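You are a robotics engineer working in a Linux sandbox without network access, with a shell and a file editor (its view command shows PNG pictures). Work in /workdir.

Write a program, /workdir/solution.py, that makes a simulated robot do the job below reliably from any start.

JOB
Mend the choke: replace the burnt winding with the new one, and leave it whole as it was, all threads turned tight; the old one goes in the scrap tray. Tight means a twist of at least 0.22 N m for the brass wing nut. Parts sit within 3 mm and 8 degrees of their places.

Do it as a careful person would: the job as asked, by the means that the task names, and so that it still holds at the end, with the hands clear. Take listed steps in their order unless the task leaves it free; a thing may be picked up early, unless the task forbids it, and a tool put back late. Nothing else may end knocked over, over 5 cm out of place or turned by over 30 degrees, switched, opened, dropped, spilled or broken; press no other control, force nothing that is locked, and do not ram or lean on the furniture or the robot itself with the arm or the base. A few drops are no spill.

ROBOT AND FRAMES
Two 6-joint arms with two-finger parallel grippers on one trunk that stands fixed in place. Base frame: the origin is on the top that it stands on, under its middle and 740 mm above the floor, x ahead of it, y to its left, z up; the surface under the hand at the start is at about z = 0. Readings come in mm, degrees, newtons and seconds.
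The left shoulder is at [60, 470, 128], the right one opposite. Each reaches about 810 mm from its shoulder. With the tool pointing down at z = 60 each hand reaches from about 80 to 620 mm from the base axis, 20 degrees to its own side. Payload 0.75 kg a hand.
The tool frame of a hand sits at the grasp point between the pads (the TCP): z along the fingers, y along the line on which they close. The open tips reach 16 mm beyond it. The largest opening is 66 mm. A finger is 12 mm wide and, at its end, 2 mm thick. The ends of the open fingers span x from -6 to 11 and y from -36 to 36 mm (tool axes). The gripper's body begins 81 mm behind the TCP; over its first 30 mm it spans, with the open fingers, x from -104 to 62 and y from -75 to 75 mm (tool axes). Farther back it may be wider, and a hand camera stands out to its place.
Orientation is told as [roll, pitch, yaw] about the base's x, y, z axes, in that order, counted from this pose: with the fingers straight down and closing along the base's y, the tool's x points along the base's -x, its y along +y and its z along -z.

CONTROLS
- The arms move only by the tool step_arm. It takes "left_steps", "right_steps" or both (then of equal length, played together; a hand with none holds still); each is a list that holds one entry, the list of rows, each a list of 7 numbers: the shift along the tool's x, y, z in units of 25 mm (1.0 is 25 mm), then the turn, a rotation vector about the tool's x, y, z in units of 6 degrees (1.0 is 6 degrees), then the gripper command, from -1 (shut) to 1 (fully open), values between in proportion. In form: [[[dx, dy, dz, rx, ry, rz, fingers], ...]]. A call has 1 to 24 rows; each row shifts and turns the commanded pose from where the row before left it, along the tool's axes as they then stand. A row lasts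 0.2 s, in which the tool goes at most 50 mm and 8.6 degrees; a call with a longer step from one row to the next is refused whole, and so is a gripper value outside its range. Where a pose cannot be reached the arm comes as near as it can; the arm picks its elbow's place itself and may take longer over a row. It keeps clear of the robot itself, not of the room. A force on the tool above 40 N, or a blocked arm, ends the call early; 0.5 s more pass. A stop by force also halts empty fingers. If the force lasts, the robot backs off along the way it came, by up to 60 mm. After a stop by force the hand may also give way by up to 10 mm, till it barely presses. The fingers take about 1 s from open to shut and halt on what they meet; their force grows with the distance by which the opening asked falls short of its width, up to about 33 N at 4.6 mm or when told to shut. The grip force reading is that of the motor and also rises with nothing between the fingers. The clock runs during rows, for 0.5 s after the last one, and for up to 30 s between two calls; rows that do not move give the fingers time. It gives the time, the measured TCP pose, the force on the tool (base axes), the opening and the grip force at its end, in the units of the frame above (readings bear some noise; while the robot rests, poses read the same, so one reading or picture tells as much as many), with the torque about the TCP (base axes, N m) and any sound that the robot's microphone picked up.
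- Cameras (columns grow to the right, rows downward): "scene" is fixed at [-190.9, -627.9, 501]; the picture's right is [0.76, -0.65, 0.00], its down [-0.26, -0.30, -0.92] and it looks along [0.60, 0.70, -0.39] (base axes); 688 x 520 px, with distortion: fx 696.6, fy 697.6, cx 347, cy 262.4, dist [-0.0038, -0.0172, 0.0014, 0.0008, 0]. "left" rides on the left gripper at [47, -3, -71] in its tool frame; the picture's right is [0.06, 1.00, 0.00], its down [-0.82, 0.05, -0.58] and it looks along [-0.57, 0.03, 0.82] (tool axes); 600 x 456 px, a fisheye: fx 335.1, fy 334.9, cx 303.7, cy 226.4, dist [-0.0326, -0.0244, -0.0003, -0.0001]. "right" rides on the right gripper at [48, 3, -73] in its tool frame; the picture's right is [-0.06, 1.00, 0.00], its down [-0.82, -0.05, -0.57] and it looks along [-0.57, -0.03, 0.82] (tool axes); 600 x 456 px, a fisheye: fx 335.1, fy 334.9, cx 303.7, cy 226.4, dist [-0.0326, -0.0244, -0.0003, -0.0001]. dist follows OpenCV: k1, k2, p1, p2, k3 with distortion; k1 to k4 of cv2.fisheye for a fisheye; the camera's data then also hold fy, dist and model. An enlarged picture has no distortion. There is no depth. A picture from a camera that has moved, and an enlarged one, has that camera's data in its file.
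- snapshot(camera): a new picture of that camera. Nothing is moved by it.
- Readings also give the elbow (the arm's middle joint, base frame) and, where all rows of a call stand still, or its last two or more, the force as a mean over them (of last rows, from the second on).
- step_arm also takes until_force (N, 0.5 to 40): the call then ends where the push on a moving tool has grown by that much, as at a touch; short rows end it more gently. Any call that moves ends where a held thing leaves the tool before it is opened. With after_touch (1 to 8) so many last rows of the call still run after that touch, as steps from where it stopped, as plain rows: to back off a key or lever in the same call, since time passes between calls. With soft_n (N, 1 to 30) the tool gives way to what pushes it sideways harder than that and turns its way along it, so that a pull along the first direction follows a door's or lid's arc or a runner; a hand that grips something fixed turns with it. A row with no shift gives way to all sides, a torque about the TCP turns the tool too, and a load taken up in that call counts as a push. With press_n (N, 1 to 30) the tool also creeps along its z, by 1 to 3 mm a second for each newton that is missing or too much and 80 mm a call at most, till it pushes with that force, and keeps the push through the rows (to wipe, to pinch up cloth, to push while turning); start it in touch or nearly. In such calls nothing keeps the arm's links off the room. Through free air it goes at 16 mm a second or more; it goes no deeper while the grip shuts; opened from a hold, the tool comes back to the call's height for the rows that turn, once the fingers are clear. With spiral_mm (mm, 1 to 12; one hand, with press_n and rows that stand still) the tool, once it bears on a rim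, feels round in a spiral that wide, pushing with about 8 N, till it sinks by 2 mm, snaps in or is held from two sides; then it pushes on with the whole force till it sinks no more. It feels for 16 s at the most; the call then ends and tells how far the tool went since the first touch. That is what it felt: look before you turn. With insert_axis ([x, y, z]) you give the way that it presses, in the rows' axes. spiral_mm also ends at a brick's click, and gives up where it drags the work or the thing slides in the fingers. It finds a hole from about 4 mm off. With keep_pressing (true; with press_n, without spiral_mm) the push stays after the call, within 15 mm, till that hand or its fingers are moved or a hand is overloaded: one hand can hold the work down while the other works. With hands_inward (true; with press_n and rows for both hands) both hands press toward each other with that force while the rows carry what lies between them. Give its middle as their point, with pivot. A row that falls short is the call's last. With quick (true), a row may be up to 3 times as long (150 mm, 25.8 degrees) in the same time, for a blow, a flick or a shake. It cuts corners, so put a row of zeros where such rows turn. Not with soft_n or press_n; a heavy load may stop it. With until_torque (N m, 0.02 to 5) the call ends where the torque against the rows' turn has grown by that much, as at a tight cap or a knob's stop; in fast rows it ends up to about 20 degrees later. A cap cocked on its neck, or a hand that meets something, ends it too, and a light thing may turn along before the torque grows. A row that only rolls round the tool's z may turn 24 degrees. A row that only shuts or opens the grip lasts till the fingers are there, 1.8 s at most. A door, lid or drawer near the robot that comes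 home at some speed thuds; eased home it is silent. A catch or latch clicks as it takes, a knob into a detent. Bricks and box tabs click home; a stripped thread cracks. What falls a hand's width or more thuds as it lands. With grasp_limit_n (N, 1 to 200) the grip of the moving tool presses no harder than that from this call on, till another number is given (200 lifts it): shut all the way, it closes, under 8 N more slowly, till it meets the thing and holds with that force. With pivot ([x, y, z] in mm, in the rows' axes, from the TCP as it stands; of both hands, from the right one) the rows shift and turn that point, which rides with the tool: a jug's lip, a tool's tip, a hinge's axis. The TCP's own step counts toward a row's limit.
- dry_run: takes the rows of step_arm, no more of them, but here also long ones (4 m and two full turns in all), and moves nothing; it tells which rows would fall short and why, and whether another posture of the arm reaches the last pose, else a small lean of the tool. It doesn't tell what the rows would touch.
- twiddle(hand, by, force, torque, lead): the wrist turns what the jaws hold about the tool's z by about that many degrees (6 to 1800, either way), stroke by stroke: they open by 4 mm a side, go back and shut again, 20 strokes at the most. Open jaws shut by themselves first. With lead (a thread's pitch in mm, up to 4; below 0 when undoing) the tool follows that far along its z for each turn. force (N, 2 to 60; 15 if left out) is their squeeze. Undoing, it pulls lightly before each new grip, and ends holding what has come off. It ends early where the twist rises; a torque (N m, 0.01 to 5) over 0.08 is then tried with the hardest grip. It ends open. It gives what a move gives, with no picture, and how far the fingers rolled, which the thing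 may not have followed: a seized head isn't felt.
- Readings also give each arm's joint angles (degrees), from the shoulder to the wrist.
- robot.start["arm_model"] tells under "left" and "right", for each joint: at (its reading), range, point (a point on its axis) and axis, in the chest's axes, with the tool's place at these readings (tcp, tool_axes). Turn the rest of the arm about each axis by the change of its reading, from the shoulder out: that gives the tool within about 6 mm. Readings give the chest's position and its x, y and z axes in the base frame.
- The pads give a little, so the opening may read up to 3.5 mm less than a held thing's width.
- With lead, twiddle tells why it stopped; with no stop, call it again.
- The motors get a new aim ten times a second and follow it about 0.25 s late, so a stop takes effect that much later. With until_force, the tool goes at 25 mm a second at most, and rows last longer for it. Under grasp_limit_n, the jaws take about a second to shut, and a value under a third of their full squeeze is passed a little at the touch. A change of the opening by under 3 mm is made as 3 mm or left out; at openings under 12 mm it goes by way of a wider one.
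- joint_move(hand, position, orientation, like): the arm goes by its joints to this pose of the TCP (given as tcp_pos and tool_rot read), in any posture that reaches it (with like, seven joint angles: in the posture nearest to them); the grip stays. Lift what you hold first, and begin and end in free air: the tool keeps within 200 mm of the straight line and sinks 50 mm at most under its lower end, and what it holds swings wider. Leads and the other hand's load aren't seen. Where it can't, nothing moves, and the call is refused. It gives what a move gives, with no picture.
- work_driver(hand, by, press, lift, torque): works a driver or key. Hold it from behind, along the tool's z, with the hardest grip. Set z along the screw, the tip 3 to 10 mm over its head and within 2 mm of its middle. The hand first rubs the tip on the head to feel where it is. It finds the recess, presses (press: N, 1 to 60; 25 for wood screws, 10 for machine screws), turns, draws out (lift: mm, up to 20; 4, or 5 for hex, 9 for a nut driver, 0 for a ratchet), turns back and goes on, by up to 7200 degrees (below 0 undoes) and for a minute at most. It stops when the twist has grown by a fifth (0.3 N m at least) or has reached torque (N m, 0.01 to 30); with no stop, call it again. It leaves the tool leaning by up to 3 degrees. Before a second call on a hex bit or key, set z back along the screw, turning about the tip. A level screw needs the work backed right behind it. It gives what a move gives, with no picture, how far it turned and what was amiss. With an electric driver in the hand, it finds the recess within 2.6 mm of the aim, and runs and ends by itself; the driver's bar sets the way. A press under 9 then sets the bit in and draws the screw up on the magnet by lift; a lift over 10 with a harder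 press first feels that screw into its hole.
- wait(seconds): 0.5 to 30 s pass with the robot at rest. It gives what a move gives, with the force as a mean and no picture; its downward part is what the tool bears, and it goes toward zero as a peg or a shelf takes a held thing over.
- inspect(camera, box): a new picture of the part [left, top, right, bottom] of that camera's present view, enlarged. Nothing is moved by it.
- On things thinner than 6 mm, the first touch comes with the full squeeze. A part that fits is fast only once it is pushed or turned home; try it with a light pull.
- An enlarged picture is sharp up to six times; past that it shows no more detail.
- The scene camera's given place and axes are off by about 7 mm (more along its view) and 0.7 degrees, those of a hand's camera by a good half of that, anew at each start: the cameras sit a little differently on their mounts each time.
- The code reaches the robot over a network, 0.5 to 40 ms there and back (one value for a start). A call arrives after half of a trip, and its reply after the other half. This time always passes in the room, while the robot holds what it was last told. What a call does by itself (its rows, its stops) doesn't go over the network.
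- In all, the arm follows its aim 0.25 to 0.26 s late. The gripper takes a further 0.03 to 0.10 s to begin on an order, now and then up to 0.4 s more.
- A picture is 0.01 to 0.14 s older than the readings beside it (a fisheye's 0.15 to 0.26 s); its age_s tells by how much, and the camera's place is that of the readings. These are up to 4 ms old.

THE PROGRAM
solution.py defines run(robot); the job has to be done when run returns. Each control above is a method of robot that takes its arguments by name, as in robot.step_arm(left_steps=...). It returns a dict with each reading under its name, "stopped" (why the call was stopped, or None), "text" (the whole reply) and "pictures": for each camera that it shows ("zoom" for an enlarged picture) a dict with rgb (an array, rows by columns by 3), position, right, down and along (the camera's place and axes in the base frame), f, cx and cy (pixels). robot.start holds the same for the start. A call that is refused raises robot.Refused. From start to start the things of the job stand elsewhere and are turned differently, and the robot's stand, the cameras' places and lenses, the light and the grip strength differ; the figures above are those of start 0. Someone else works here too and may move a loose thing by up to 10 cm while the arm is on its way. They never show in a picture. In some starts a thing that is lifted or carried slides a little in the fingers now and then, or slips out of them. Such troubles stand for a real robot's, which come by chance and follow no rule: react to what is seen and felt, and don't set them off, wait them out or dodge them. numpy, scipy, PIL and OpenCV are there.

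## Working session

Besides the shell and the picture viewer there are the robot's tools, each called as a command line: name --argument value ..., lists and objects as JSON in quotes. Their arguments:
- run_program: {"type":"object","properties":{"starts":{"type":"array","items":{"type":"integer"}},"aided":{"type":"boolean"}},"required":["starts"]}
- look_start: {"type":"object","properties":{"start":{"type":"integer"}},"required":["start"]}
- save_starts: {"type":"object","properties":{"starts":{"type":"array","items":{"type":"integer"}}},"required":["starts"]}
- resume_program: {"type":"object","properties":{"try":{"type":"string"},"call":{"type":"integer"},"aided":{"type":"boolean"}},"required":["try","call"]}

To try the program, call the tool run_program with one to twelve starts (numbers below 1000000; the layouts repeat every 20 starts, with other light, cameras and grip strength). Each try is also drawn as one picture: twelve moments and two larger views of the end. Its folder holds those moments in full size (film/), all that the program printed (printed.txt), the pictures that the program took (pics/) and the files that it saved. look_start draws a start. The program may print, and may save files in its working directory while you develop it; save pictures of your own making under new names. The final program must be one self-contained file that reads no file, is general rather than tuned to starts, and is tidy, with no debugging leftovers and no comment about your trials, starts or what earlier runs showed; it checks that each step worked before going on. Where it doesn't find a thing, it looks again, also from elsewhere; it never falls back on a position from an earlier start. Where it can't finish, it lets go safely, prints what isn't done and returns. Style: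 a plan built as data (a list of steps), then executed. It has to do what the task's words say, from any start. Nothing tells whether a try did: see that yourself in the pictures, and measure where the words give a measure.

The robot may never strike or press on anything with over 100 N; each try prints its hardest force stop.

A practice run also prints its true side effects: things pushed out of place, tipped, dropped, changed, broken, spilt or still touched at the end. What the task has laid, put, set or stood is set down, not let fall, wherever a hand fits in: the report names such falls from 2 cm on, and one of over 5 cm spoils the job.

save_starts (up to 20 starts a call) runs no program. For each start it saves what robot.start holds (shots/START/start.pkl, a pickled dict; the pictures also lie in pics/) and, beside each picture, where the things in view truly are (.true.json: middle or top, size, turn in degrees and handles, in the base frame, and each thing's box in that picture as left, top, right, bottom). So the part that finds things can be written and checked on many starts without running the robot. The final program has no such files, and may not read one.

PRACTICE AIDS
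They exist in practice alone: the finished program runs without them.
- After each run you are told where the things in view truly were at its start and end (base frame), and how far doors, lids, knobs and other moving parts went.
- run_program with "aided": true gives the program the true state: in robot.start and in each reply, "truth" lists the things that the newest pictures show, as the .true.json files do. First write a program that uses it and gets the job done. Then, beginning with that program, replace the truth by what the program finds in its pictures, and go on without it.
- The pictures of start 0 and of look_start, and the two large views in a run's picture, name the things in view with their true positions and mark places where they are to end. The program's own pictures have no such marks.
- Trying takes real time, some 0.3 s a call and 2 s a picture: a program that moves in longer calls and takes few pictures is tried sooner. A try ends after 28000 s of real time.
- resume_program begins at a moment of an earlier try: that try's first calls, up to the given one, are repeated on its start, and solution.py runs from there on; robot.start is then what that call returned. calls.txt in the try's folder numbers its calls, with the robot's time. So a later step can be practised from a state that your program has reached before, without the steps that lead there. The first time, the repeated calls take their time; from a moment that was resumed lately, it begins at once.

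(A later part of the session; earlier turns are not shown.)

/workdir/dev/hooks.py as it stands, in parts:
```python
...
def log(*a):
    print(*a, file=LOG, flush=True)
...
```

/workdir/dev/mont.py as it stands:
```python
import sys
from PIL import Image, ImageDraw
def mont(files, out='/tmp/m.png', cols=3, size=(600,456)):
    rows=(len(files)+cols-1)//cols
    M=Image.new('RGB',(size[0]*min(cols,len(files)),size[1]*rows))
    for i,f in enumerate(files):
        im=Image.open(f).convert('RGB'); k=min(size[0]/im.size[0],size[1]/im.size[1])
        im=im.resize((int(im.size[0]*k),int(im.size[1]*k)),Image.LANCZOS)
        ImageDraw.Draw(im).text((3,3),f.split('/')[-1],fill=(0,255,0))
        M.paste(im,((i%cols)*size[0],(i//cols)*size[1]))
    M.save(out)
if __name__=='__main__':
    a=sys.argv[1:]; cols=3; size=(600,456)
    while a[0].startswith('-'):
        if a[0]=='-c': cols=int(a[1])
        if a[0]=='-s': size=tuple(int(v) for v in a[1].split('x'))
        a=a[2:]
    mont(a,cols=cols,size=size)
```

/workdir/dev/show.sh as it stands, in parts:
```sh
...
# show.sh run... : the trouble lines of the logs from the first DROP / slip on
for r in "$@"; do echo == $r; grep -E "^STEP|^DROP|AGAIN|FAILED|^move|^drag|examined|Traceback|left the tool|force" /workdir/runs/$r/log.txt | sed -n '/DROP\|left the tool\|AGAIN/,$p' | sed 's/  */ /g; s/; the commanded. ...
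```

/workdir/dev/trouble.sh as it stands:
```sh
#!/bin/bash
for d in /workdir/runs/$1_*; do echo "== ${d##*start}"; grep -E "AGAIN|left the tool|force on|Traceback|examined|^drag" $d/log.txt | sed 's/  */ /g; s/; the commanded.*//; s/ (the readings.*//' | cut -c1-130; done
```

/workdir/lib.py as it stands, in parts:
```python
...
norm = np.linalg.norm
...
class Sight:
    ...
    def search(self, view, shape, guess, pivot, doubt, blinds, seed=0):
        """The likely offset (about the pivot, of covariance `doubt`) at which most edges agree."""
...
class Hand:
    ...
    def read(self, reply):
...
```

run_program --starts '[124,125,130,132]' --aided true

```text
start 124: the program ran to its end; ended at 3070 s after 2069 calls; force stops 0; side effects: none; picture: runs/028_start124/film.png
truly, at the start (base frame, mm): winding middle [370.0, 122.0, 49.0], turned -90.0 degrees; winding middle [477.0, 216.0, 23.0], turned -171.0 degrees; winding middle [370.0, 18.0, 49.0], turned -90.0 degrees; laminated iron yoke middle [370.0, 70.0, 85.0], turned -90.0 degrees; clamp bar middle [370.0, 70.0, 101.0], turned -90.0 degrees; white insulating bush middle [370.0, 156.0, 109.0], turned -90.0 degrees; white insulating bush middle [370.0, -16.0, 109.0], turned -90.0 degrees; brass wing nut middle [370.0, 156.0, 124.0], turned -90.0 degrees; brass wing nut middle [370.0, -16.0, 124.0], turned -90.0 degrees; burnt winding middle [370.0, 70.0, 49.0], turned -90.0 degrees; scrap tray top [430.0, -200.0, 4.0], turned -90.0 degrees; choke core middle [370.0, 70.0, 64.0], turned -90.0 degrees; scrap tray middle [430.0, -200.0, 16.0], turned -90.0 degrees
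truly, at the end (base frame, mm): winding middle [370.0, 122.0, 49.0], turned -90.0 degrees; winding middle [370.0, 70.0, 49.0], turned -90.0 degrees; winding middle [369.0, 18.0, 49.0], turned -90.0 degrees; laminated iron yoke middle [370.0, 70.0, 85.0], turned -90.0 degrees; clamp bar middle [369.0, 69.0, 100.0], turned -90.0 degrees; white insulating bush middle [370.0, 156.0, 109.0], turned -122.0 degrees; white insulating bush middle [370.0, -16.0, 109.0], turned -88.0 degrees; brass wing nut middle [370.0, 156.0, 124.0], turned 157.0 degrees; brass wing nut middle [370.0, -16.0, 124.0], turned -142.0 degrees; burnt winding middle [431.0, -209.0, 27.0], turned -90.0 degrees; scrap tray top [430.0, -200.0, 4.0], turned -90.0 degrees; scrap tray middle [430.0, -200.0, 16.0], turned -90.0 degrees; choke core middle [370.0, 70.0, 64.0], turned -90.0 degrees; cream pole wedge middle [404.0, -735.0, 34.0], turned 2.0 degrees
The choke is mended.

start 125: the program ran to its end; ended at 2747 s after 1859 calls; force stops 0; side effects: none; picture: runs/028_start125/film.png
truly, at the start (base frame, mm): winding middle [270.0, 72.0, 49.0], turned -90.0 degrees; winding middle [412.0, 149.0, 23.0], turned -174.0 degrees; winding middle [270.0, -32.0, 49.0], turned -90.0 degrees; laminated iron yoke middle [270.0, 20.0, 85.0], turned -90.0 degrees; clamp bar middle [270.0, 20.0, 101.0], turned -90.0 degrees; white insulating bush middle [270.0, 106.0, 109.0], turned -90.0 degrees; white insulating bush middle [270.0, -66.0, 109.0], turned -90.0 degrees; brass wing nut middle [270.0, 106.0, 124.0], turned -90.0 degrees; brass wing nut middle [270.0, -66.0, 124.0], turned -90.0 degrees; burnt winding middle [270.0, 20.0, 49.0], turned -90.0 degrees; scrap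 tray top [330.0, -250.0, 4.0], turned -90.0 degrees; choke core middle [270.0, 20.0, 64.0], turned -90.0 degrees; scrap tray middle [330.0, -250.0, 16.0], turned -90.0 degrees
truly, at the end (base frame, mm): winding middle [270.0, 72.0, 49.0], turned -90.0 degrees; winding middle [270.0, 20.0, 49.0], turned -90.0 degrees; winding middle [270.0, -32.0, 49.0], turned -90.0 degrees; laminated iron yoke middle [270.0, 20.0, 85.0], turned -90.0 degrees; clamp bar middle [270.0, 19.0, 100.0], turned -90.0 degrees; white insulating bush middle [270.0, 106.0, 109.0], turned -137.0 degrees; white insulating bush middle [270.0, -66.0, 109.0], turned -91.0 degrees; brass wing nut middle [270.0, 106.0, 124.0], turned -146.0 degrees; brass wing nut middle [270.0, -66.0, 124.0], turned -121.0 degrees; burnt winding middle [330.0, -250.0, 27.0], turned -90.0 degrees; scrap tray top [330.0, -250.0, 4.0], turned -90.0 degrees; scrap tray middle [330.0, -250.0, 16.0], turned -90.0 degrees; choke core middle [270.0, 20.0, 64.0], turned -90.0 degrees
The choke is mended.

start 130: the program ran to its end; ended at 2884 s after 2024 calls; force stops 0; side effects: none; picture: runs/028_start130/film.png
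truly, at the start (base frame, mm): winding middle [320.0, 72.0, 49.0], turned -90.0 degrees; winding middle [508.0, 230.0, 23.0], turned -96.0 degrees; winding middle [320.0, -32.0, 49.0], turned -90.0 degrees; laminated iron yoke middle [320.0, 20.0, 85.0], turned -90.0 degrees; clamp bar middle [320.0, 20.0, 101.0], turned -90.0 degrees; white insulating bush middle [320.0, 106.0, 109.0], turned -90.0 degrees; white insulating bush middle [320.0, -66.0, 109.0], turned -90.0 degrees; brass wing nut middle [320.0, 106.0, 124.0], turned -90.0 degrees; brass wing nut middle [320.0, -66.0, 124.0], turned -90.0 degrees; burnt winding middle [320.0, 20.0, 49.0], turned -90.0 degrees; scrap tray top [380.0, -250.0, 4.0], turned -90.0 degrees; choke core middle [320.0, 20.0, 64.0], turned -90.0 degrees; scrap tray middle [380.0, -250.0, 16.0], turned -90.0 degrees
truly, at the end (base frame, mm): winding middle [320.0, 72.0, 49.0], turned -90.0 degrees; winding middle [319.0, 20.0, 49.0], turned -90.0 degrees; winding middle [320.0, -32.0, 49.0], turned -90.0 degrees; laminated iron yoke middle [319.0, 19.0, 85.0], turned -90.0 degrees; clamp bar middle [319.0, 19.0, 100.0], turned -90.0 degrees; white insulating bush middle [319.0, 106.0, 109.0], turned -123.0 degrees; white insulating bush middle [320.0, -66.0, 109.0], turned -93.0 degrees; brass wing nut middle [320.0, 105.0, 124.0], turned -146.0 degrees; brass wing nut middle [320.0, -67.0, 124.0], turned -123.0 degrees; burnt winding middle [381.0, -250.0, 27.0], turned -90.0 degrees; scrap tray top [380.0, -250.0, 4.0], turned -90.0 degrees; scrap tray middle [380.0, -250.0, 16.0], turned -90.0 degrees; choke core middle [320.0, 19.0, 64.0], turned -90.0 degrees
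The choke is mended.

start 132: the program ran to its end; ended at 3693 s after 2390 calls; force stops 2, the hardest at 45 N; side effects: none; picture: runs/028_start132/film.png
truly, at the start (base frame, mm): winding middle [370.0, 22.0, 49.0], turned -90.0 degrees; winding middle [418.0, 120.0, 23.0], turned 171.0 degrees; winding middle [370.0, -82.0, 49.0], turned -90.0 degrees; laminated iron yoke middle [370.0, -30.0, 85.0], turned -90.0 degrees; clamp bar middle [370.0, -30.0, 101.0], turned -90.0 degrees; white insulating bush middle [370.0, 56.0, 109.0], turned -90.0 degrees; white insulating bush middle [370.0, -116.0, 109.0], turned -90.0 degrees; brass wing nut middle [370.0, 56.0, 124.0], turned -90.0 degrees; brass wing nut middle [370.0, -116.0, 124.0], turned -90.0 degrees; burnt winding middle [370.0, -30.0, 49.0], turned -90.0 degrees; scrap tray top [430.0, -300.0, 4.0], turned -90.0 degrees; choke core middle [370.0, -30.0, 64.0], turned -90.0 degrees; scrap tray middle [430.0, -300.0, 16.0], turned -90.0 degrees
truly, at the end (base frame, mm): winding middle [382.0, 19.0, 49.0], turned -82.0 degrees; winding middle [390.0, -33.0, 49.0], turned 98.0 degrees; winding middle [397.0, -84.0, 49.0], turned -83.0 degrees; laminated iron yoke middle [389.0, -32.0, 85.0], turned -81.0 degrees; clamp bar middle [390.0, -33.0, 101.0], turned -82.0 degrees; white insulating bush middle [292.0, 111.0, 5.0], turned -66.0 degrees; white insulating bush middle [257.0, -130.0, 5.0], turned -80.0 degrees; brass wing nut middle [425.0, 147.0, 10.0], turned -163.0 degrees; brass wing nut middle [320.0, -188.0, 10.0], turned -113.0 degrees; burnt winding middle [431.0, -299.0, 27.0], turned -90.0 degrees; scrap tray top [430.0, -300.0, 4.0], turned -90.0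 degrees; scrap tray middle [430.0, -300.0, 16.0], turned -90.0 degrees; choke core middle [389.0, -33.0, 64.0], turned -82.0 degrees
Stopped: no hand can take the bar.  Not done: seat yoke, seat bar, check new winding yoke bar, seat left bush, seat left nut, run_down left nut, seat right bush, seat right nut, run_down right nut, snug right nut, tighten left nut, tighten right nut, tighten left nut, check new winding burnt winding, clear
```

```bash
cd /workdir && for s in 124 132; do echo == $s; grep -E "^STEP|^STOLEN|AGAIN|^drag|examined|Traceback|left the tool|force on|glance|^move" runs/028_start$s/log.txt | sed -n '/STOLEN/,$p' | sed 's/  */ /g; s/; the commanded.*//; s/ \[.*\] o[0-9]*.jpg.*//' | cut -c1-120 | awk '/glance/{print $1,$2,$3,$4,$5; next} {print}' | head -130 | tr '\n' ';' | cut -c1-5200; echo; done
```

```text
== 124
STOLEN new winding [261. 46. 1.] from [365. 67. 26.];STEP seat yoke call 497 t 763.7;move yoke left [365.15 67.13 74. ] -94.35 slant 0.00 lean 0.19 0.00;glance new winding 0.62 30.05;STEP seat bar call 543 t 819.5;move bar left [365.15 67.13 96. ] -94.35 slant 0.00 lean 0.15 0.00;glance yoke 0.00 0.00 [0.;STEP check new winding yoke bar call 577 t 861.2;glance new winding 0.30 105.71;glance yoke 0.57 98.42 [-0.17;glance bar 0.76 222.53 [;glance new winding 0.30 124.35;glance yoke 0.57 106.52 [-0.73;glance new winding 0.29 54.17;glance yoke 0.75 83.46 [; examined new winding 0.70 0.70 o105.jpg err [ 1.8 -0.8 0.6] ttilt 0 at [297.9 24.5 0.6] yaw -94.5 tilt 4.1;AGAIN the new winding has left its place;STEP seat new winding call 606 t 915.5;move bar left [205. 180. 0.] -94.45 slant 0.00 lean 0.10 0.00;move yoke left [475. 195. 0.] -94.61 slant 0.00 lean 0.19 0.00;move new winding left [295. 330. 0.] -94.50 slant 0.00 lean 12.20 8.54;move new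 winding left [365.15 67.13 26. ] -94.35 slant 0.00 lean 0.36 0.00;STEP seat yoke call 730 t 1083.4;move yoke left [365.15 67.13 74. ] -94.35 slant 0.00 lean 0.40 0.00;glance new winding 0.69 33.07;move yoke left [472.56 75.85 0. ] -94.15 slant 0.00 lean 0.14 0.00;STOLEN yoke [474. 76. 1.] from [365. 67. 73.];STEP seat bar call 786 t 1156.4;move bar left [365.15 67.13 96. ] -94.35 slant 0.00 lean 0.11 0.00;glance yoke 0.00 0.00 [0.;glance new winding 0.69 124.47;glance yoke 0.48 153.64 [-0.79;glance yoke 0.48 141.87 [-0.93;glance yoke 0.27 164.34 [-1.09;glance yoke 0.32 90.50 [; examined yoke 0.71 0.71 o154.jpg err [-0. 0.7 0.2] ttilt 0 at [473. 74.8 0.2] yaw 85.9 tilt 0.3;AGAIN the yoke has left its place;STEP seat yoke call 848 t 1251.7;move bar left [205. 180. 0.] -94.21 slant 0.00 lean 2.17 0.00;move yoke left [365.15 67.13 74. ] -94.35 slant 0.00 lean 0.31 0.00;glance new winding 0.51 31.61;STEP seat bar call 918 t 1342.7;move bar left [365.15 67.13 96. ] -94.35 slant 0.00 lean 0.31 0.00;glance yoke 0.00 0.00 [0.;STEP check new winding yoke bar call 978 t 1412.2;glance new winding 0.69 110.95;glance yoke 0.60 98.45 [-0.32;glance bar 0.74 221.30 [;STEP seat left bush call 982 t 1417.5;move bar left [205. 180. 0.] -94.30 slant 0.00 lean 0.64 0.00;STOLEN bar [206. 178. 1.] from [364. 67. 97.];move left bush left [371.66 152.89 105. ] -94.35 slant 0.00 lean 0.09 0.00;glance bar 0.32 181.22 [; examined bar 0.76 0.76 o188.jpg err [ 1.3 -1.3 0.6] ttilt 0 at [207.2 176.2 10.1] yaw 85.8 tilt 179.1;AGAIN the bar has left its place;STEP seat bar call 1051 t 1526.2;move left bush left [460. 210. 0.] -142.66 slant 0.00 lean 0.16 0.39;move bar left [365.15 67.13 96. ] -94.35 slant 0.00 lean 0.90 0.00;glance yoke 0.00 0.00 [0.;STEP check new winding yoke bar call 1117 t 1602.7;glance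 new winding 0.70 110.94;glance yoke 0.58 99.40 [-0.55;glance bar 0.75 222.13 [;glance yoke 0.59 92.49 [-0.44;glance yoke 0.70 98.63 [-0.87;STEP seat left bush call 1127 t 1614.4;move left bush left [371.66 152.89 105. ] -94.35 slant 0.00 lean 0.27 0.00;glance bar 0.72 180.59 [;move left bush left [401.06 267.74 0. ] -94.39 slant 0.00 lean 0.14 0.00;STOLEN left bush [401. 266. -0.] from [371. 153. 106.];STEP seat left nut call 1189 t 1688.6;move left nut left [371.66 152.89 120.3 ] -94.35 slant 0.00 lean 0.56 0.00;glance left bush 0.28 27.82; examined left bush 0.73 0.73 o222.jpg err [ 0.5 -0.2 1.1] ttilt 0 at [401.9 266.7 1.6] yaw 117.8 tilt 1.1;AGAIN the left bush has left its place;STEP seat left bush call 1225 t 1749.8;move left nut left [220. 90. 0.] -142.61 slant 0.00 lean 0.21 0.50;move left bush left [371.66 152.89 105. ] -94.35 slant 0.00 lean 1.08 0.00;glance bar 0.77 137.60 [;STEP seat left nut call 1265 t 1801.3;move left nut left [371.66 152.89 120.3 ] -94.35 slant 0.00 lean 0.54 0.00;glance left bush 0.73 27.36;STEP run_down left nut call 1295 t 1836.0;STEP seat right bush call 1355 t 1930.6;move right bush right [358.63 -18.62 105. ] -94.35 slant 0.00 lean 0.25 0.00;glance bar 0.83 137.10 [;STEP seat right nut call 1399 t 1986.0;move right nut right [358.63 -18.62 120.3 ] -94.35 slant 0.00 lean 0.35 0.00;glance right bush 0.82 50.26;AGAIN the right hand cannot reach its place;STEP seat right nut call 1455 t 2053.1;move right nut right [358.63 -18.62 120.3 ] 85.65 slant 0.00 lean 0.77 7.51;glance right bush 0.75 41.04;move right nut right [277.62 -94.3 0. ] 85.85 slant 0.00 lean 0.06 0.00;STOLEN right nut [277. -94. 2.] from [359. -19. 120.];STEP run_down right nut call 1511 t 2128.3;AGAIN the right nut is not seen at its place; examined right nut 0.71 0.71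 o276.jpg err [-1.3 0.2 3.9] ttilt 0 at [278.2 -92.6 4.2] yaw -94.0 tilt 1.5;STEP seat right nut call 1538 t 2190.1;move right nut right [358.63 -18.62 120.3 ] -94.35 slant 0.00 lean 1.54 0.00;glance right bush 0.74 44.75;STEP run_down right nut call 1579 t 2247.1;STEP snug right nut call 1645 t 2353.6;AGAIN the fingers slid off the right nut;STEP snug right nut call 1680 t 2432.8;AGAIN the fingers missed the right nut;STEP snug right nut call 1697 t 2467.4;STEP tighten left nut call 1730 t 2524.1;STEP tighten right nut call 1781 t 2617.7;STEP tighten left nut call 1812 t 2664.6;STEP check new winding burnt winding call 1828 t 2690.1;mo

== 132
STOLEN new winding [ 448. -125. 0.] from [352. -40. 26.];STEP seat yoke call 461 t 700.9;move yoke right [351.86 -39.18 74. ] -91.95 slant 0.00 lean 0.12 0.00;glance new winding 0.34 36.32; examined new winding 0.79 0.80 o090.jpg err [ 1.9 2.5 -0.6] ttilt 0 at [ 452.9 -123. -0.4] yaw -91.9 tilt 7.8;AGAIN the new winding has left its place;STEP seat new winding call 501 t 766.9;move yoke right [ 220. -240. 0.] 145.78 slant 0.00 lean 0.36 0.60;move new winding right [351.86 -39.18 26. ] -91.95 slant 0.00 lean 7.77 0.00;STEP seat yoke call 583 t 872.6;move yoke right [351.86 -39.18 74. ] -91.95 slant 0.00 lean 0.08 0.00;glance new winding 0.82 23.91;move yoke right [253.69 -5.3 0. ] -91.66 slant 0.00 lean 0.04 0.00;STOLEN yoke [254. -5. -0.] from [352. -39. 74.];STEP seat bar call 646 t 951.5;move bar right [351.86 -39.18 96. ] -91.95 slant 0.00 lean 0.44 0.00;glance yoke 0.87 18.84 [;glance new winding 0.78 127.55;glance yoke 0.59 166.06 [;glance yoke 0.62 146.11 [;move bar right [351.86 -39.18 96. ] -91.95 slant 0.00 lean 2.53 0.00;glance yoke 0.93 4.00 [;glance new winding 0.78 128.17;glance yoke 0.54 168.88 [;glance yoke 0.56 149.69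 [;glance yoke 0.57 145.77 [-0.04;glance yoke 0.48 71.00 [; examined yoke 0.82 0.82 o149.jpg err [-1.8 -0.3 1.3] ttilt 0 at [252. -6. 1.3] yaw -91.5 tilt 1.0;AGAIN the yoke has left its place;STEP seat yoke call 835 t 1183.1;move bar right [ 520. -300. 0.] -92.18 slant 0.00 lean 2.73 0.00;move yoke right [351.86 -39.18 74. ] -91.95 slant 0.00 lean 0.96 0.00;glance new winding 0.77 34.21;STEP seat bar call 900 t 1265.4;move bar right [351.86 -39.18 96. ] -91.95 slant 0.00 lean 0.38 0.00;glance yoke 0.00 0.00 [0.;STEP check new winding yoke bar call 936 t 1310.6;glance new winding 0.76 115.48;glance yoke 0.64 95.60 [-0.14;glance bar 0.87 225.72 [;STEP seat left bush call 940 t 1315.5;move bar right [ 520. -300. 0.] -92.06 slant 0.00 lean 0.20 0.00;STOLEN bar [ 521. -299. 1.] from [352. -39. 96.];move left bush left [354.78 46.77 105. ] -91.95 slant 0.00 lean 0.27 0.00;glance bar 0.27 139.56 [; examined bar 0.62 0.56 o180.jpg err [-212.4 260. 6.2] ttilt 0 at [321.8 -32.1 12.9] yaw -92.0 tilt 111.4;AGAIN the bar has left its place;STEP seat bar call 1002 t 1412.9;move left bush left [235. 90. 0.] -60.09 slant 0.00 lean 0.10 0.23;drag bar left [313.46 -31.91 9.59] [-23.51 44.13 0. ] lean 24.00;AGAIN the bar is not seen at its place; examined bar 0.66 0.57 o184.jpg err [-208.2 256.6 19.4] ttilt 0 at [319.7 -34.8 28.4] yaw -91.4 tilt 151.6;STEP seat bar call 1039 t 1485.8;drag bar left [323.75 -36.26 20.48] [-23.51 44.13 0. ] lean 24.00;AGAIN the bar has been dragged; examined bar 0.56 0.60 o186.jpg err [-213.9 261.8 21.3] ttilt 0 at [315.5 -28.9 30.6] yaw -95.5 tilt 160.9;STEP seat bar call 1074 t 1578.8;drag bar left [317.09 -31.35 25.55] [-23.51 44.13 0. ] lean 12.00;AGAIN the bar has been dragged; examined bar 0.56 0.61 o188.jpg err [-208. 248.1 17.1] ttilt 0 at [322.6 -43.2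 17.7] yaw 87.4 tilt 15.5;STEP seat bar call 1114 t 1677.9;drag bar left [322.57 -43.22 19.14] [-42.43 26.46 0. ] lean 24.00;AGAIN the bar has been dragged; examined bar 0.66 0.62 o190.jpg err [-188.1 244.5 23.3] ttilt 0 at [340.8 -48.1 32.8] yaw -84.0 tilt 170.2;STEP seat bar call 1149 t 1763.6;drag bar left [342.12 -48.82 23.9 ] [-45.62 20.46 0. ] lean 12.00; !! 1154 step_arm stopped in row 23 (left hand): the force on the tool passed its limit at 41 N (the readings are from a;AGAIN the left hand was stopped;STEP seat bar call 1159 t 1800.8;drag bar left [342.12 -48.82 23.9 ] [-45.62 20.46 0. ] lean 12.00; !! 1167 step_arm stopped in row 4 (left hand): the force on the tool passed its limit at 45 N (the readings are from af;AGAIN the left hand was stopped;STEP seat bar call 1172 t 1837.7;drag bar left [348.35 -48.22 22.14] [-45.62 20.46 0. ] lean 44.00;AGAIN the bar is not seen at its place; examined bar 0.57 0.55 o193.jpg err [-184.6 216.1 28.6] ttilt 0 at [341.3 -76. 37.8] yaw -84.1 tilt 160.2; examined bar 0.91 0.91 o194.jpg err [ 2.3 2.9 -1.1] ttilt 0 at [ 522.3 -296. -0.5] yaw -92.1 tilt 9.5;STEP seat bar call 1257 t 2052.0;move bar right [371.71 -43.11 96. ] -84.16 slant 0.00 lean 9.53 0.00;glance yoke 0.93 15.93 [;STEP check new winding yoke bar call 1389 t 2208.5;glance new winding 0.74 120.60;glance yoke 0.49 102.06 [;glance bar 0.84 232.79 [;glance yoke 0.48 93.38 [-0.21;glance yoke 0.43 99.24 [-1.04;glance yoke 0.81 40.72 [;STEP seat left bush call 1402 t 2225.9;move left bush left [362.96 42.44 105. ] -84.16 slant 0.00 lean 0.21 0.00;glance bar 0.77 130.38 [;move left bush left [281.53 124.26 0. ] -84.10 slant 0.00 lean 0.17 0.00;STOLEN left bush [283. 122. 2.] from [363. 42. 106.];STEP seat left nut call 1469 t 2305.7;move left nut left [362.96 42.44 120.3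 ] -84.16 slant 0.00 lean 0.11 0.00;glance left bush 0.23 48.00; examined left bush 0.76 0.76 o237.jpg err [-0.9 0.2 3.7] ttilt 0 at [283. 121.6 13.2] yaw -103.0 tilt 179.6;AGAIN the left bush has left its place;STEP seat left bush call 1504 t 2364.8;move left nut left [205. 90. 0.] -148.86 slant 0.00 lean 0.36 0.60;move left bush left [362.96 42.44 105. ] -84.16 slant 0.00 lean 0.43 0.00;glance bar 0.75 120.28 [;STEP seat left nut call 1542 
```

```bash
cd /workdir && grep -E "^STEP|^STOLEN|AGAIN|^drag|examined|Traceback|left the tool|force on|glance|^move" runs/028_start132/log.txt | sed -n '/call 1542/,$p' | sed 's/  */ /g; s/; the commanded.*//' | cut -c1-130 | uniq | head -36; echo; echo "examined: score2, err norm"; grep -H "examined" runs/02[1-8]_*/log.txt | python3 -c "
import sys,re,numpy as np
T=[];F=[]
for l in sys.stdin:
    m=re.search(r'runs/(\S+)/log.txt:\s+examined (.*?) (\d\.\d\d) (\d\.\d\d) (o\d+).jpg(?: err \[(.*?)\])?',l)
    if not m or not m.group(6): continue
    e=np.linalg.norm([float(x) for x in m.group(6).split()]); (T if e<9 else F).append((float(m.group(4)),m.group(2),m.group(1)[:3]+'/'+m.group(1)[9:],m.group(5),round(e)))
print('true',len(T),np.percentile([t[0] for t in T],[0,5,10,25,50,75,100])); print(sorted(T)[:16]); print('false',sorted(F,reverse=True))
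"
```

```text
STEP seat left nut call 1542 t 2413.2
move left nut left [362.96 42.44 120.3 ] -84.16 slant 0.00 lean 0.33 0.00
 glance left bush 0.71 47.21 [ 0.66 0.27 0.99 -0.11 0.07 -0.01]
STEP run_down left nut call 1592 t 2469.9
STEP seat right bush call 1668 t 2590.5
move right bush right [ 380.46 -128.66 105. ] -84.16 slant 0.00 lean 0.39 0.00
 glance bar 0.78 138.25 [ 0.16 0.08 0.68 0.17 -0.23 -0.07]
STEP seat right nut call 1717 t 2649.7
move right nut right [ 380.46 -128.66 120.3 ] -84.16 slant 0.00 lean 0.19 0.00
 glance right bush 0.75 46.36 [-0.4 -0.15 0.34 0.06 -0.2 -0.02]
move right nut right [ 287.37 -212.46 0. ] -84.29 slant 0.00 lean 0.08 0.00
STOLEN right nut [ 287. -212. 1.] from [ 380. -129. 121.]
STEP run_down right nut call 1776 t 2717.9
AGAIN the right nut is not seen at its place
 examined right nut 0.75 0.75 o289.jpg err [-0.7 0.6 2.7] ttilt 0 at [ 287.6 -211.5 3. ] yaw -85.5 tilt 0.2
STEP seat right nut call 1798 t 2758.1
move right nut right [ 380.46 -128.66 120.3 ] -84.16 slant 0.00 lean 0.23 0.00
 glance right bush 0.76 47.07 [-0.53 -0.2 0.03 0.12 -0.19 -0.03]
STEP run_down right nut call 1829 t 2794.4
STEP snug right nut call 1891 t 2890.7
STEP tighten left nut call 1934 t 2965.1
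STEP tighten right nut call 1964 t 3017.6
STEP tighten left nut call 1988 t 3058.7
STEP check new winding burnt winding call 2004 t 3083.9
move burnt winding right [ 399.58 -442.17 0. ] -91.90 slant 0.00 lean 0.16 0.00
STOLEN burnt winding [ 401. -441. 1.] from [ 402. -312. 3.]
 glance new winding 0.74 122.02 [ 0.31 0.12 0.35 0.38 0.12 -0.23]
 glance burnt winding 0.11 56.73 [-0.66 1.44 0.89 -0.32 0.05 0.02]
 glance burnt winding 0.09 231.10 [-0.14 3.56 2.32 -0.65 0.24 0.06]
 glance burnt winding 0.09 233.93 [-0.44 0.91 0.01 -0.3 0.08 0.05]
 glance burnt winding 0.06 235.56 [-0.07 -1.75 0.09 1.57 -0.17 -0.77]
 examined burnt winding 0.75 0.75 o334.jpg err [-1.5 -0.3 1.8] ttilt 0 at [ 400.4 -440.9 1.8] yaw -92.3 tilt 0.5
AGAIN the burnt winding has left its place
STEP scrap burnt winding call 2064 t 3186.1
move burnt winding right [ 402.9 -311.01 4. ] -91.84 slant 0.00 lean 0.54 0.00
STEP seat new winding call 2089 t 3218.8

examined: score2, err norm
true 109 [0.57  0.648 0.708 0.75  0.8   0.86  0.94 ]
[(0.57, 'yoke', '028/132', 'o345', 7), (0.59, 'burnt winding', '023/74', 'o099', 2), (0.59, 'yoke', '023/72', 'o093', 7), (0.6, 'burnt winding', '023/72', 'o119', 2), (0.61, 'right nut', '028/125', 'o269', 4), (0.62, 'yoke', '023/74', 'o142', 2), (0.69, 'yoke', '025/53', 'o056', 1), (0.7, 'left nut', '025/80', 'o098', 6), (0.7, 'new winding', '024/32', 'o071', 2), (0.7, 'new winding', '024/54', 'o066', 2), (0.7, 'new winding', '028/124', 'o105', 2), (0.71, 'bar', '022/61', 'o059', 2), (0.71, 'right nut', '027/118', 'o045', 6), (0.71, 'right nut', '028/124', 'o276', 4), (0.71, 'yoke', '025/80', 'o057', 5), (0.71, 'yoke', '028/124', 'o154', 1)]
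false [(0.94, 'bar', '023/72', 'o200', 181), (0.92, 'bar', '023/72', 'o187', 48), (0.9, 'bar', '023/72', 'o198', 146), (0.89, 'bar', '023/72', 'o205', 146), (0.86, 'bar', '023/74', 'o163', 157), (0.85, 'yoke', '023/72', 'o159', 54), (0.85, 'yoke', '023/72', 'o109', 93), (0.85, 'bar', '022/62', 'o077', 136), (0.83, 'yoke', '023/72', 'o171', 44), (0.82, 'yoke', '022/62', 'o081', 88), (0.8, 'yoke', '023/72', 'o164', 80), (0.8, 'new winding', '023/63', 'o083', 109), (0.79, 'yoke', '023/72', 'o176', 76), (0.77, 'new winding', '023/72', 'o151', 182), (0.76, 'bar', '023/72', 'o076', 12), (0.74, 'yoke', '023/72', 'o169', 11), (0.74, 'left nut', '023/72', 'o242', 84), (0.73, 'new winding', '023/72', 'o145', 65), (0.72, 'new winding', '023/72', 'o141', 121), (0.71, 'new winding', '023/63', 'o093', 113), (0.7, 'right bush', '023/72', 'o225', 179), (0.68, 'left nut', '023/72', 'o220', 82), (0.63, 'new winding', '023/63', 'o087', 68), (0.62, 'bar', '028/132', 'o190', 309), (0.61, 'bar', '028/132', 'o188', 324), (0.61, 'bar', '023/72', 'o086', 11), (0.6, 'bar', '028/132', 'o186', 339), (0.6, 'bar', '023/72', 'o083', 10), (0.59, 'bar', '023/72', 'o079', 10), (0.58, 'bar', '023/72', 'o081', 18), (0.57, 'bar', '028/132', 'o184', 331), (0.56, 'bar', '028/132', 'o180', 336), (0.55, 'bar', '028/132', 'o193', 286), (0.54, 'bar', '023/72', 'o078', 18), (0.52, 'bar', '023/72', 'o085', 17), (0.44, 'burnt winding', '023/65', 'o117', 223), (0.24, 'burnt winding', '023/65', 'o114', 223), (0.2, 'burnt winding', '023/65', 'o115', 217), (0.16, 'burnt winding', '023/65', 'o116', 213)]
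```

```bash
cd /workdir && for s in 124 125 130; do echo == $s; grep -E "^STEP|AGAIN" runs/028_start$s/log.txt | awk '/^STEP/{s=$0} /AGAIN/{print s " | " $0}' | grep -v "left its place" | cut -c1-120; done; sed -n '/STEP snug right nut call 1645/,/STEP tighten left/p' runs/028_start124/log.txt | grep -v "drive\|locate" | sed 's/  */ /g; s/; the commanded.*//' | cut -c1-170 | head -50
```

```text
== 124
STEP seat right nut call 1399 t 1986.0 | AGAIN the right hand cannot reach its place
STEP run_down right nut call 1511 t 2128.3 | AGAIN the right nut is not seen at its place
STEP snug right nut call 1645 t 2353.6 | AGAIN the fingers slid off the right nut
STEP snug right nut call 1680 t 2432.8 | AGAIN the fingers missed the right nut
== 125
STEP seat bar call 955 t 1409.5 | AGAIN the bar does not go in
STEP run_down right nut call 1409 t 2002.7 | AGAIN the right nut is not seen at its place
== 130
STEP seat bar call 697 t 1012.1 | AGAIN the bar does not go in
STEP seat bar call 780 t 1117.8 | AGAIN the bar does not go in
STEP run_down right nut call 1581 t 2154.1 | AGAIN the right nut is not seen at its place
STEP snug right nut call 1645 t 2353.6
 see right nut 0.78 162.42 [-0.04 0.22 -0.08 0.04 -0.06 0.07] o293.jpg err [0.2 0.1 0.3] ttilt 0 at [358.8 -18.6 116.6] yaw -86.9 tilt 0.1
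 see right nut 0.75 47.46 [ 0.01 0.06 -0.2 -0.05 -0.01 -0.21] o294.jpg err [ 0.1 -0. 0.1] ttilt 0 at [358.7 -18.6 116.4] yaw -87.1 tilt 0.1
 shut 12.70
 stroke 160.00 159.99 119.40 12.70 [ 0.04 -0.05 0.01] 115.91
 see right nut 0.79 47.47 [-0.12 -0.06 -0.56 0.07 0.06 -0.36] o295.jpg err [ 0.1 -0.1 -0.9] ttilt 0 at [358.7 -18.7 115.4] yaw 112.6 tilt 0.1
 shut 12.70
 stroke 160.00 159.70 99.49 12.60 [-0.13 0.08 0.04] 114.91
 see right nut 0.77 52.83 [ 0.08 0.02 -0. 0.09 -0.08 12.37] o296.jpg err [ 0. -0. -0.4] ttilt 0 at [358.7 -18.7 114.9] yaw -34.8 tilt 0.1
 shut 12.70
 stroke 160.00 159.70 66.62 12.70 [ 0.02 -0.19 0.04] 114.47
 see right nut 0.81 48.31 [-0.04 0.09 0.17 -0.04 0.03 0.22] o297.jpg err [ 0. -0.1 -0.7] ttilt 0 at [358.6 -18.7 114.6] yaw 165.8 tilt 0.1
 shut 12.70
 stroke 160.00 159.30 45.80 5.20 [-0.29 0.09 0.15] 114.20
AGAIN the fingers slid off the right nut
STEP snug right nut call 1680 t 2432.8
 see right nut 0.74 159.04 [ 0.17 -0.53 0.73 -0.28 0.02 6.91] o298.jpg err [ 0.3 -0.4 0.6] ttilt 0 at [358.9 -19.1 114.9] yaw 13.4 tilt 0.3
 see right nut 0.77 47.76 [ 0.12 -0.07 -1. -0.03 -0.06 0.28] o299.jpg err [ 0.1 -0. -0.4] ttilt 0 at [358.8 -18.7 113.9] yaw 13.7 tilt 0.1
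 shut 14.60
AGAIN the fingers missed the right nut
STEP snug right nut call 1697 t 2467.4
 see right nut 0.77 160.76 [ 0.09 -0.55 1.12 -0.32 -0.02 -0.38] o300.jpg err [ 0.2 -0.4 0.7] ttilt 0 at [358.8 -19.1 115. ] yaw 13.3 tilt 0.3
 see right nut 0.82 48.88 [ 0.11 -0.19 -1.2 0.01 0.03 0.23] o301.jpg err [ 0.2 -0.2 -0.5] ttilt 0 at [358.8 -18.8 113.8] yaw 13.5 tilt 0.0
 shut 12.70
 stroke 160.00 159.75 18.32 12.70 [-0.29 0.13 0.08] 113.40
 see right nut 0.77 39.22 [-0.09 0.09 0.17 -0.12 -0.05 0.32] o302.jpg err [ 0.1 -0. -0.7] ttilt 0 at [358.8 -18.6 113.6] yaw -145.9 tilt 0.1
 shut 12.70
 !! 1715 step_arm stopped in row 11 (right hand): the torque grew by the amount asked
 stroke 160.00 70.53 -91.30 12.50 [-0.16 -0.03 -0.12] 113.37
 stroke 4.00 2.71 -88.59 12.50 [ 0.24 -0.1 0.15] 113.36
 stroke 2.00 1.89 -86.70 12.50 [-0.02 -0.08 0.16] 113.36
 stroke 1.90 2.11 -84.59 12.50 [ 0.19 -0.05 0.19] 113.35
 stroke 1.60 1.29 -83.30 12.50 [ 0.02 -0.09 0.21] 113.35
 see right nut 0.76 57.48 [ 0.02 -0.05 0.15 0.06 -0.13 -2. ] o303.jpg err [ 0. 0.1 -0.8] ttilt 0 at [358.6 -18.6 113.5] yaw 155.5 tilt 0.1
 shut 12.70
 stroke -150 -138.81 -73.49 12.60 [ 0. -0.15 -0.02] 113.88
 see right nut 0.70 149.51 [ 0.43 0.19 0.8 -0.27 0.04 -7.37] o304.jpg err [ 0.4 -0.3 0.4] ttilt 0 at [359. -18.9 114.7] yaw -73.0 tilt 0.3
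STEP tighten left nut call 1730 t 2524.1
```

```bash
cd /workdir && grep -E "^STEP|^STOLEN|AGAIN|^drag|examined|Traceback|left the tool|force on|glance|^move|choke at" runs/028_start132/log.txt | sed -n '/call 2089/,$p' | sed 's/  */ /g; s/; the commanded.*//' | cut -c1-130 | uniq | head -24; grep -n "choke at" runs/028_start132/log.txt; sed -n '/call 2089/,$p' runs/028_start132/log.txt | grep " see " | sed 's/  */ /g' | cut -c1-170 | tail -12; python3 dev/mont.py -c 2 -s 800x400 runs/028_start132/o180.jpg runs/028_start132/o345.jpg runs/028_start124/o101.jpg runs/028_start124/o170.jpg
```

```text
STEP seat new winding call 2089 t 3218.8
STEP seat yoke call 2089 t 3218.8
STEP seat bar call 2089 t 3218.8
STEP check new winding yoke bar call 2089 t 3218.8
 glance new winding 0.74 121.35 [ 0.27 0.16 0.44 0.31 -0.14 -0.32]
 glance yoke 0.47 102.91 [ 0.05 -0.47 0.87 -2.56 -0.71 0.46]
 glance bar 0.84 206.46 [ 0.39 -0.15 1.14 0.35 0.26 -0.18]
 glance yoke 0.48 93.56 [-0.19 -0.3 0.91 -2.5 -0.76 0.59]
 glance yoke 0.42 99.04 [ 0.57 -0.19 0.33 -0.97 -0.07 0.21]
 glance yoke 0.57 73.39 [ 0.07 0.25 -5.66 -0.04 0.18 0.23]
 examined yoke 0.59 0.57 o345.jpg err [ 5. -5. 0.3] ttilt 0 at [373.9 -47.7 74.6] yaw -82.8 tilt 14.1
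AGAIN the yoke has left its place
STEP seat yoke call 2121 t 3273.9
move left nut left [415. 135. 0.] -165.74 slant 0.00 lean 0.39 1.30
move right nut right [ 295. -195. 0.] -115.25 slant 0.00 lean 0.86 0.36
move left bush left [280. 105. 0.] -84.13 slant 0.00 lean 0.12 0.00
move right bush right [ 235. -135. 0.] -84.02 slant 0.00 lean 0.15 0.00
AGAIN no hand can take the bar
STEP seat yoke call 2369 t 3669.2
AGAIN no hand can take the bar
STEP seat yoke call 2371 t 3671.0
AGAIN no hand can take the bar
STEP seat yoke call 2373 t 3672.8
AGAIN no hand can take the bar
6:choke at [351.86 -39.18   0.  ] -91.95
1190:choke at [371.71 -43.11   0.  ] -84.16
 see right nut 0.72 164.70 [-0.19 0.29 1.56 0.27 -0.31 -0.27] o381.jpg err [-0.5 0.9 0.5] ttilt 0 at [ 296.5 -194.6 0.8] yaw -115.5 tilt 0.5
 see left bush 0.64 79.74 [-0.27 -0.5 -0.42 -0.08 -0.2 -0. ] o382.jpg err [-0.2 0.1 0. ] ttilt 0 at [362.7 42.4 105.5] yaw -84.1 tilt 0.1
 see left bush 0.75 83.31 [-0.08 -0.01 0.24 0.21 0.08 -0. ] o383.jpg err [-0.2 0.2 0.3] ttilt 0 at [362.7 42.5 105.8] yaw -84.1 tilt 0.2
 see left bush 0.82 50.28 [-0.2 -0.76 0.34 -0.33 0.14 -0. ] o384.jpg err [ 0.1 -0.4 -0. ] ttilt 0 at [361.9 41.9 133.5] yaw -84.1 tilt 0.7 held [ 0.62 0.02 -1.15 -0.02 0.
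 see left bush 0.86 51.79 [ 0.01 0. -0.01 0.1 -0.05 -0. ] o385.jpg err [-0.1 0.4 1.8] ttilt 1 at [280.2 104.8 49.3] yaw -84.1 tilt 0.6 held [ 0.61 0.02 -1.14 -0.12 0.1 -0
 see left bush 0.82 87.53 [ 0.49 0.45 -0.8 0.04 0.18 -0. ] o386.jpg err [0.7 0.3 0.4] ttilt 0 at [281. 104.7 0.9] yaw -84.1 tilt 0.2
 see right bush 0.73 79.78 [-0.59 -0.11 0.03 0.34 -0.06 -0. ] o387.jpg err [-0.7 -0.9 -0. ] ttilt 0 at [ 380.8 -128.5 105.5] yaw -84.0 tilt 0.5
 see right bush 0.74 80.94 [ 0.01 -0.05 0.09 0.13 -0.06 0. ] o388.jpg err [-0.8 -1. 0.1] ttilt 0 at [ 380.8 -128.5 105.6] yaw -84.0 tilt 0.6
 see right bush 0.74 81.19 [ 0.04 0.28 -0.55 -0. 0.04 0. ] o389.jpg err [-0.5 -1. -0.5] ttilt 0 at [ 381. -128.5 105. ] yaw -84.0 tilt 0.6
 see right bush 0.85 55.39 [-0.17 -0.31 1.21 -0.33 0.38 0. ] o390.jpg err [-0.8 -0.7 1. ] ttilt 1 at [ 380.7 -128.2 132.5] yaw -84.1 tilt 0.5 held [ 0.79 0.07 -1.12 -0.28
 see right bush 0.85 56.29 [-0. -0.05 0.09 -0. -0.03 0. ] o391.jpg err [-0.9 -0.2 0.5] ttilt 0 at [ 235.3 -134.2 48. ] yaw -83.9 tilt 0.1 held [ 0.84 0.07 -1.21 -0.25 0.3
 see right bush 0.80 87.71 [ 0.2 0.62 -0.91 0.26 -0.01 0. ] o392.jpg err [ 0.4 0.1 -1.4] ttilt 0 at [ 236.5 -135. -0.9] yaw -84.0 tilt 0.3
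```

View /tmp/m.png

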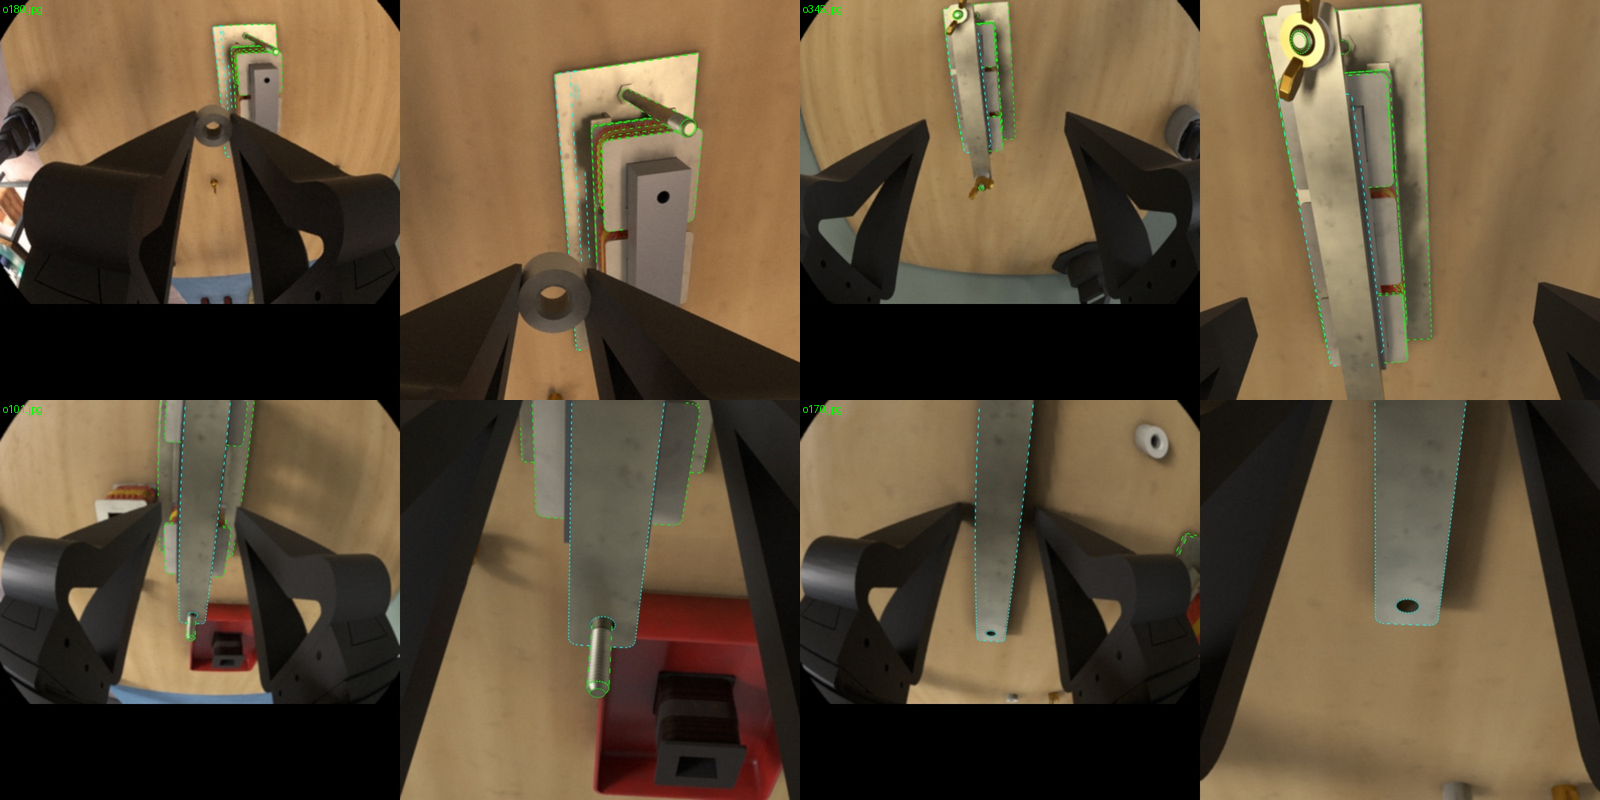

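```bash
cd /workdir && python3 - <<'E'
import glob,re,numpy as np
np.set_printoptions(precision=2,suppress=True,linewidth=200)
S=[];G=[]
for f in sorted(glob.glob('runs/02[0-8]_*/log.txt')):
    L=open(f).read().split('\n'); inbar=False; first=True; err=None
    for l in L:
        if l.startswith('STEP'): inbar=l.startswith('STEP seat bar')
        if not inbar: continue
        m=re.match(r'\s+see bar.* err \[(.*?)\]',l)
        if m: err=np.array([float(x) for x in m.group(1).split()]); first=True
        m=re.match(r'\s+lowered (\S+) \[(.*?)\]',l)
        if m:
            v=np.array([float(x) for x in m.group(2).split()])
            if m.group(1)=='120.00': v120=v
            elif m.group(1)=='96.00' and first:
                first=False; (S if v[2]>9 else G).append(np.r_[v120[:2],v[[0,1,2,3,4,5]],err[:2] if err is not None else [0,0],int(f[5:8]),int(re.search(r'start(\d+)',f).group(1))])
S,G=np.array(S),np.array(G)
print(len(S),len(G)); print('stall mean',S.mean(0)[:10],'\n  sd',S.std(0)[:10]); print('good mean',G.mean(0)[:10],'\n  sd',G.std(0)[:10])
print(S[-24:])
E
```

```text
41 121
stall mean [ 0.17 -0.02  0.28 -0.3  12.38 -0.61 -0.64  0.03 -2.8   1.64] 
  sd [ 0.38  0.34  0.42  0.5   0.68  0.74  0.15  0.1  11.64  4.83]
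good mean [-0.01  0.24 -0.03  0.28  0.17 -0.01 -0.04  0.02  0.01  0.55] 
  sd [0.43 0.49 0.4  0.47 1.35 0.14 0.12 0.09 0.44 0.48]
[[ -0.09  -0.34   0.47  -0.79  12.96  -0.96  -0.64  -0.     0.1   -0.1   27.   118.  ]
 [  0.36   0.19   0.25  -0.56  12.48  -1.02  -0.69   0.07   0.9    0.1   27.   118.  ]
 [  0.8   -0.18   0.5   -0.54  11.92  -0.68  -0.4   -0.     0.8    1.2   27.   118.  ]
 [  0.7    0.59   0.29  -0.47  12.49  -0.92  -0.76  -0.15   0.4    0.8   27.   118.  ]
 [ -0.35   0.12  -0.29  -0.31  11.81  -0.95  -0.48   0.02  -0.1    0.7   27.   118.  ]
 [ -0.48  -0.07   0.44  -0.45  12.3   -0.88  -0.63   0.02  -0.1    1.1   27.   118.  ]
 [  0.06  -0.29   0.12  -0.48  12.08  -0.83  -0.58  -0.04   0.1    1.1   27.   118.  ]
 [ -0.64   0.99  -0.76   0.69  12.4   -0.85  -0.52   0.16   0.2    1.3   27.   118.  ]
 [  1.06   0.15  -0.02  -0.2   12.01  -0.89  -0.6   -0.15   0.4    1.    27.   118.  ]
 [  0.49  -0.35   0.61  -0.57  12.31  -0.98  -0.55   0.05  -1.     1.    28.   125.  ]
 [  0.56  -0.16   0.21  -0.82  12.22  -1.23  -0.45  -0.19  -0.1    1.1   28.   125.  ]
 [  0.24  -0.09   0.07  -0.45  11.88  -1.08  -0.44  -0.15   0.2    0.3   28.   125.  ]
 [  0.28  -0.04   0.05  -0.74  12.31  -0.98  -0.36   0.    -0.8    0.9   28.   125.  ]
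 [ -0.21  -0.23  -0.03  -0.8   12.34  -0.73  -0.39   0.14  -0.1   -0.1   28.   125.  ]
 [  0.11  -0.14   0.61  -0.51  12.66  -1.1   -0.81   0.01  -0.3    0.9   28.   130.  ]
 [ -0.05   0.28   0.66  -0.63  12.74  -1.15  -0.8    0.02  -0.4    0.9   28.   130.  ]
 [  0.41  -0.28   0.73  -0.79  12.75  -0.88  -0.68  -0.05  -0.2    1.1   28.   130.  ]
 [  0.37  -0.52   0.55  -0.77  13.36  -1.15  -0.9    0.02  -0.7    1.    28.   130.  ]
 [  0.03  -0.12   0.36  -0.28  12.89  -0.84  -0.61   0.04  -0.2   -0.1   28.   130.  ]
 [  0.25   0.03   0.37  -0.19  12.83  -0.73  -0.54   0.16  -0.9    0.1   28.   130.  ]
 [  0.15  -0.18   0.59  -0.33  12.87  -0.8   -0.63   0.07   0.1   -0.2   28.   130.  ]
 [  0.37  -0.12   1.12   1.01  13.35   1.22  -0.96  -0.12   0.5    0.6   28.   132.  ]
 [ -0.34   0.6   -0.34   0.71  13.13   0.98  -0.85   0.2   -0.9    0.4   28.   132.  ]
 [ -0.2    0.47  -0.04   0.91  12.54   1.02  -0.84   0.25  -1.     0.2   28.   132.  ]]
```

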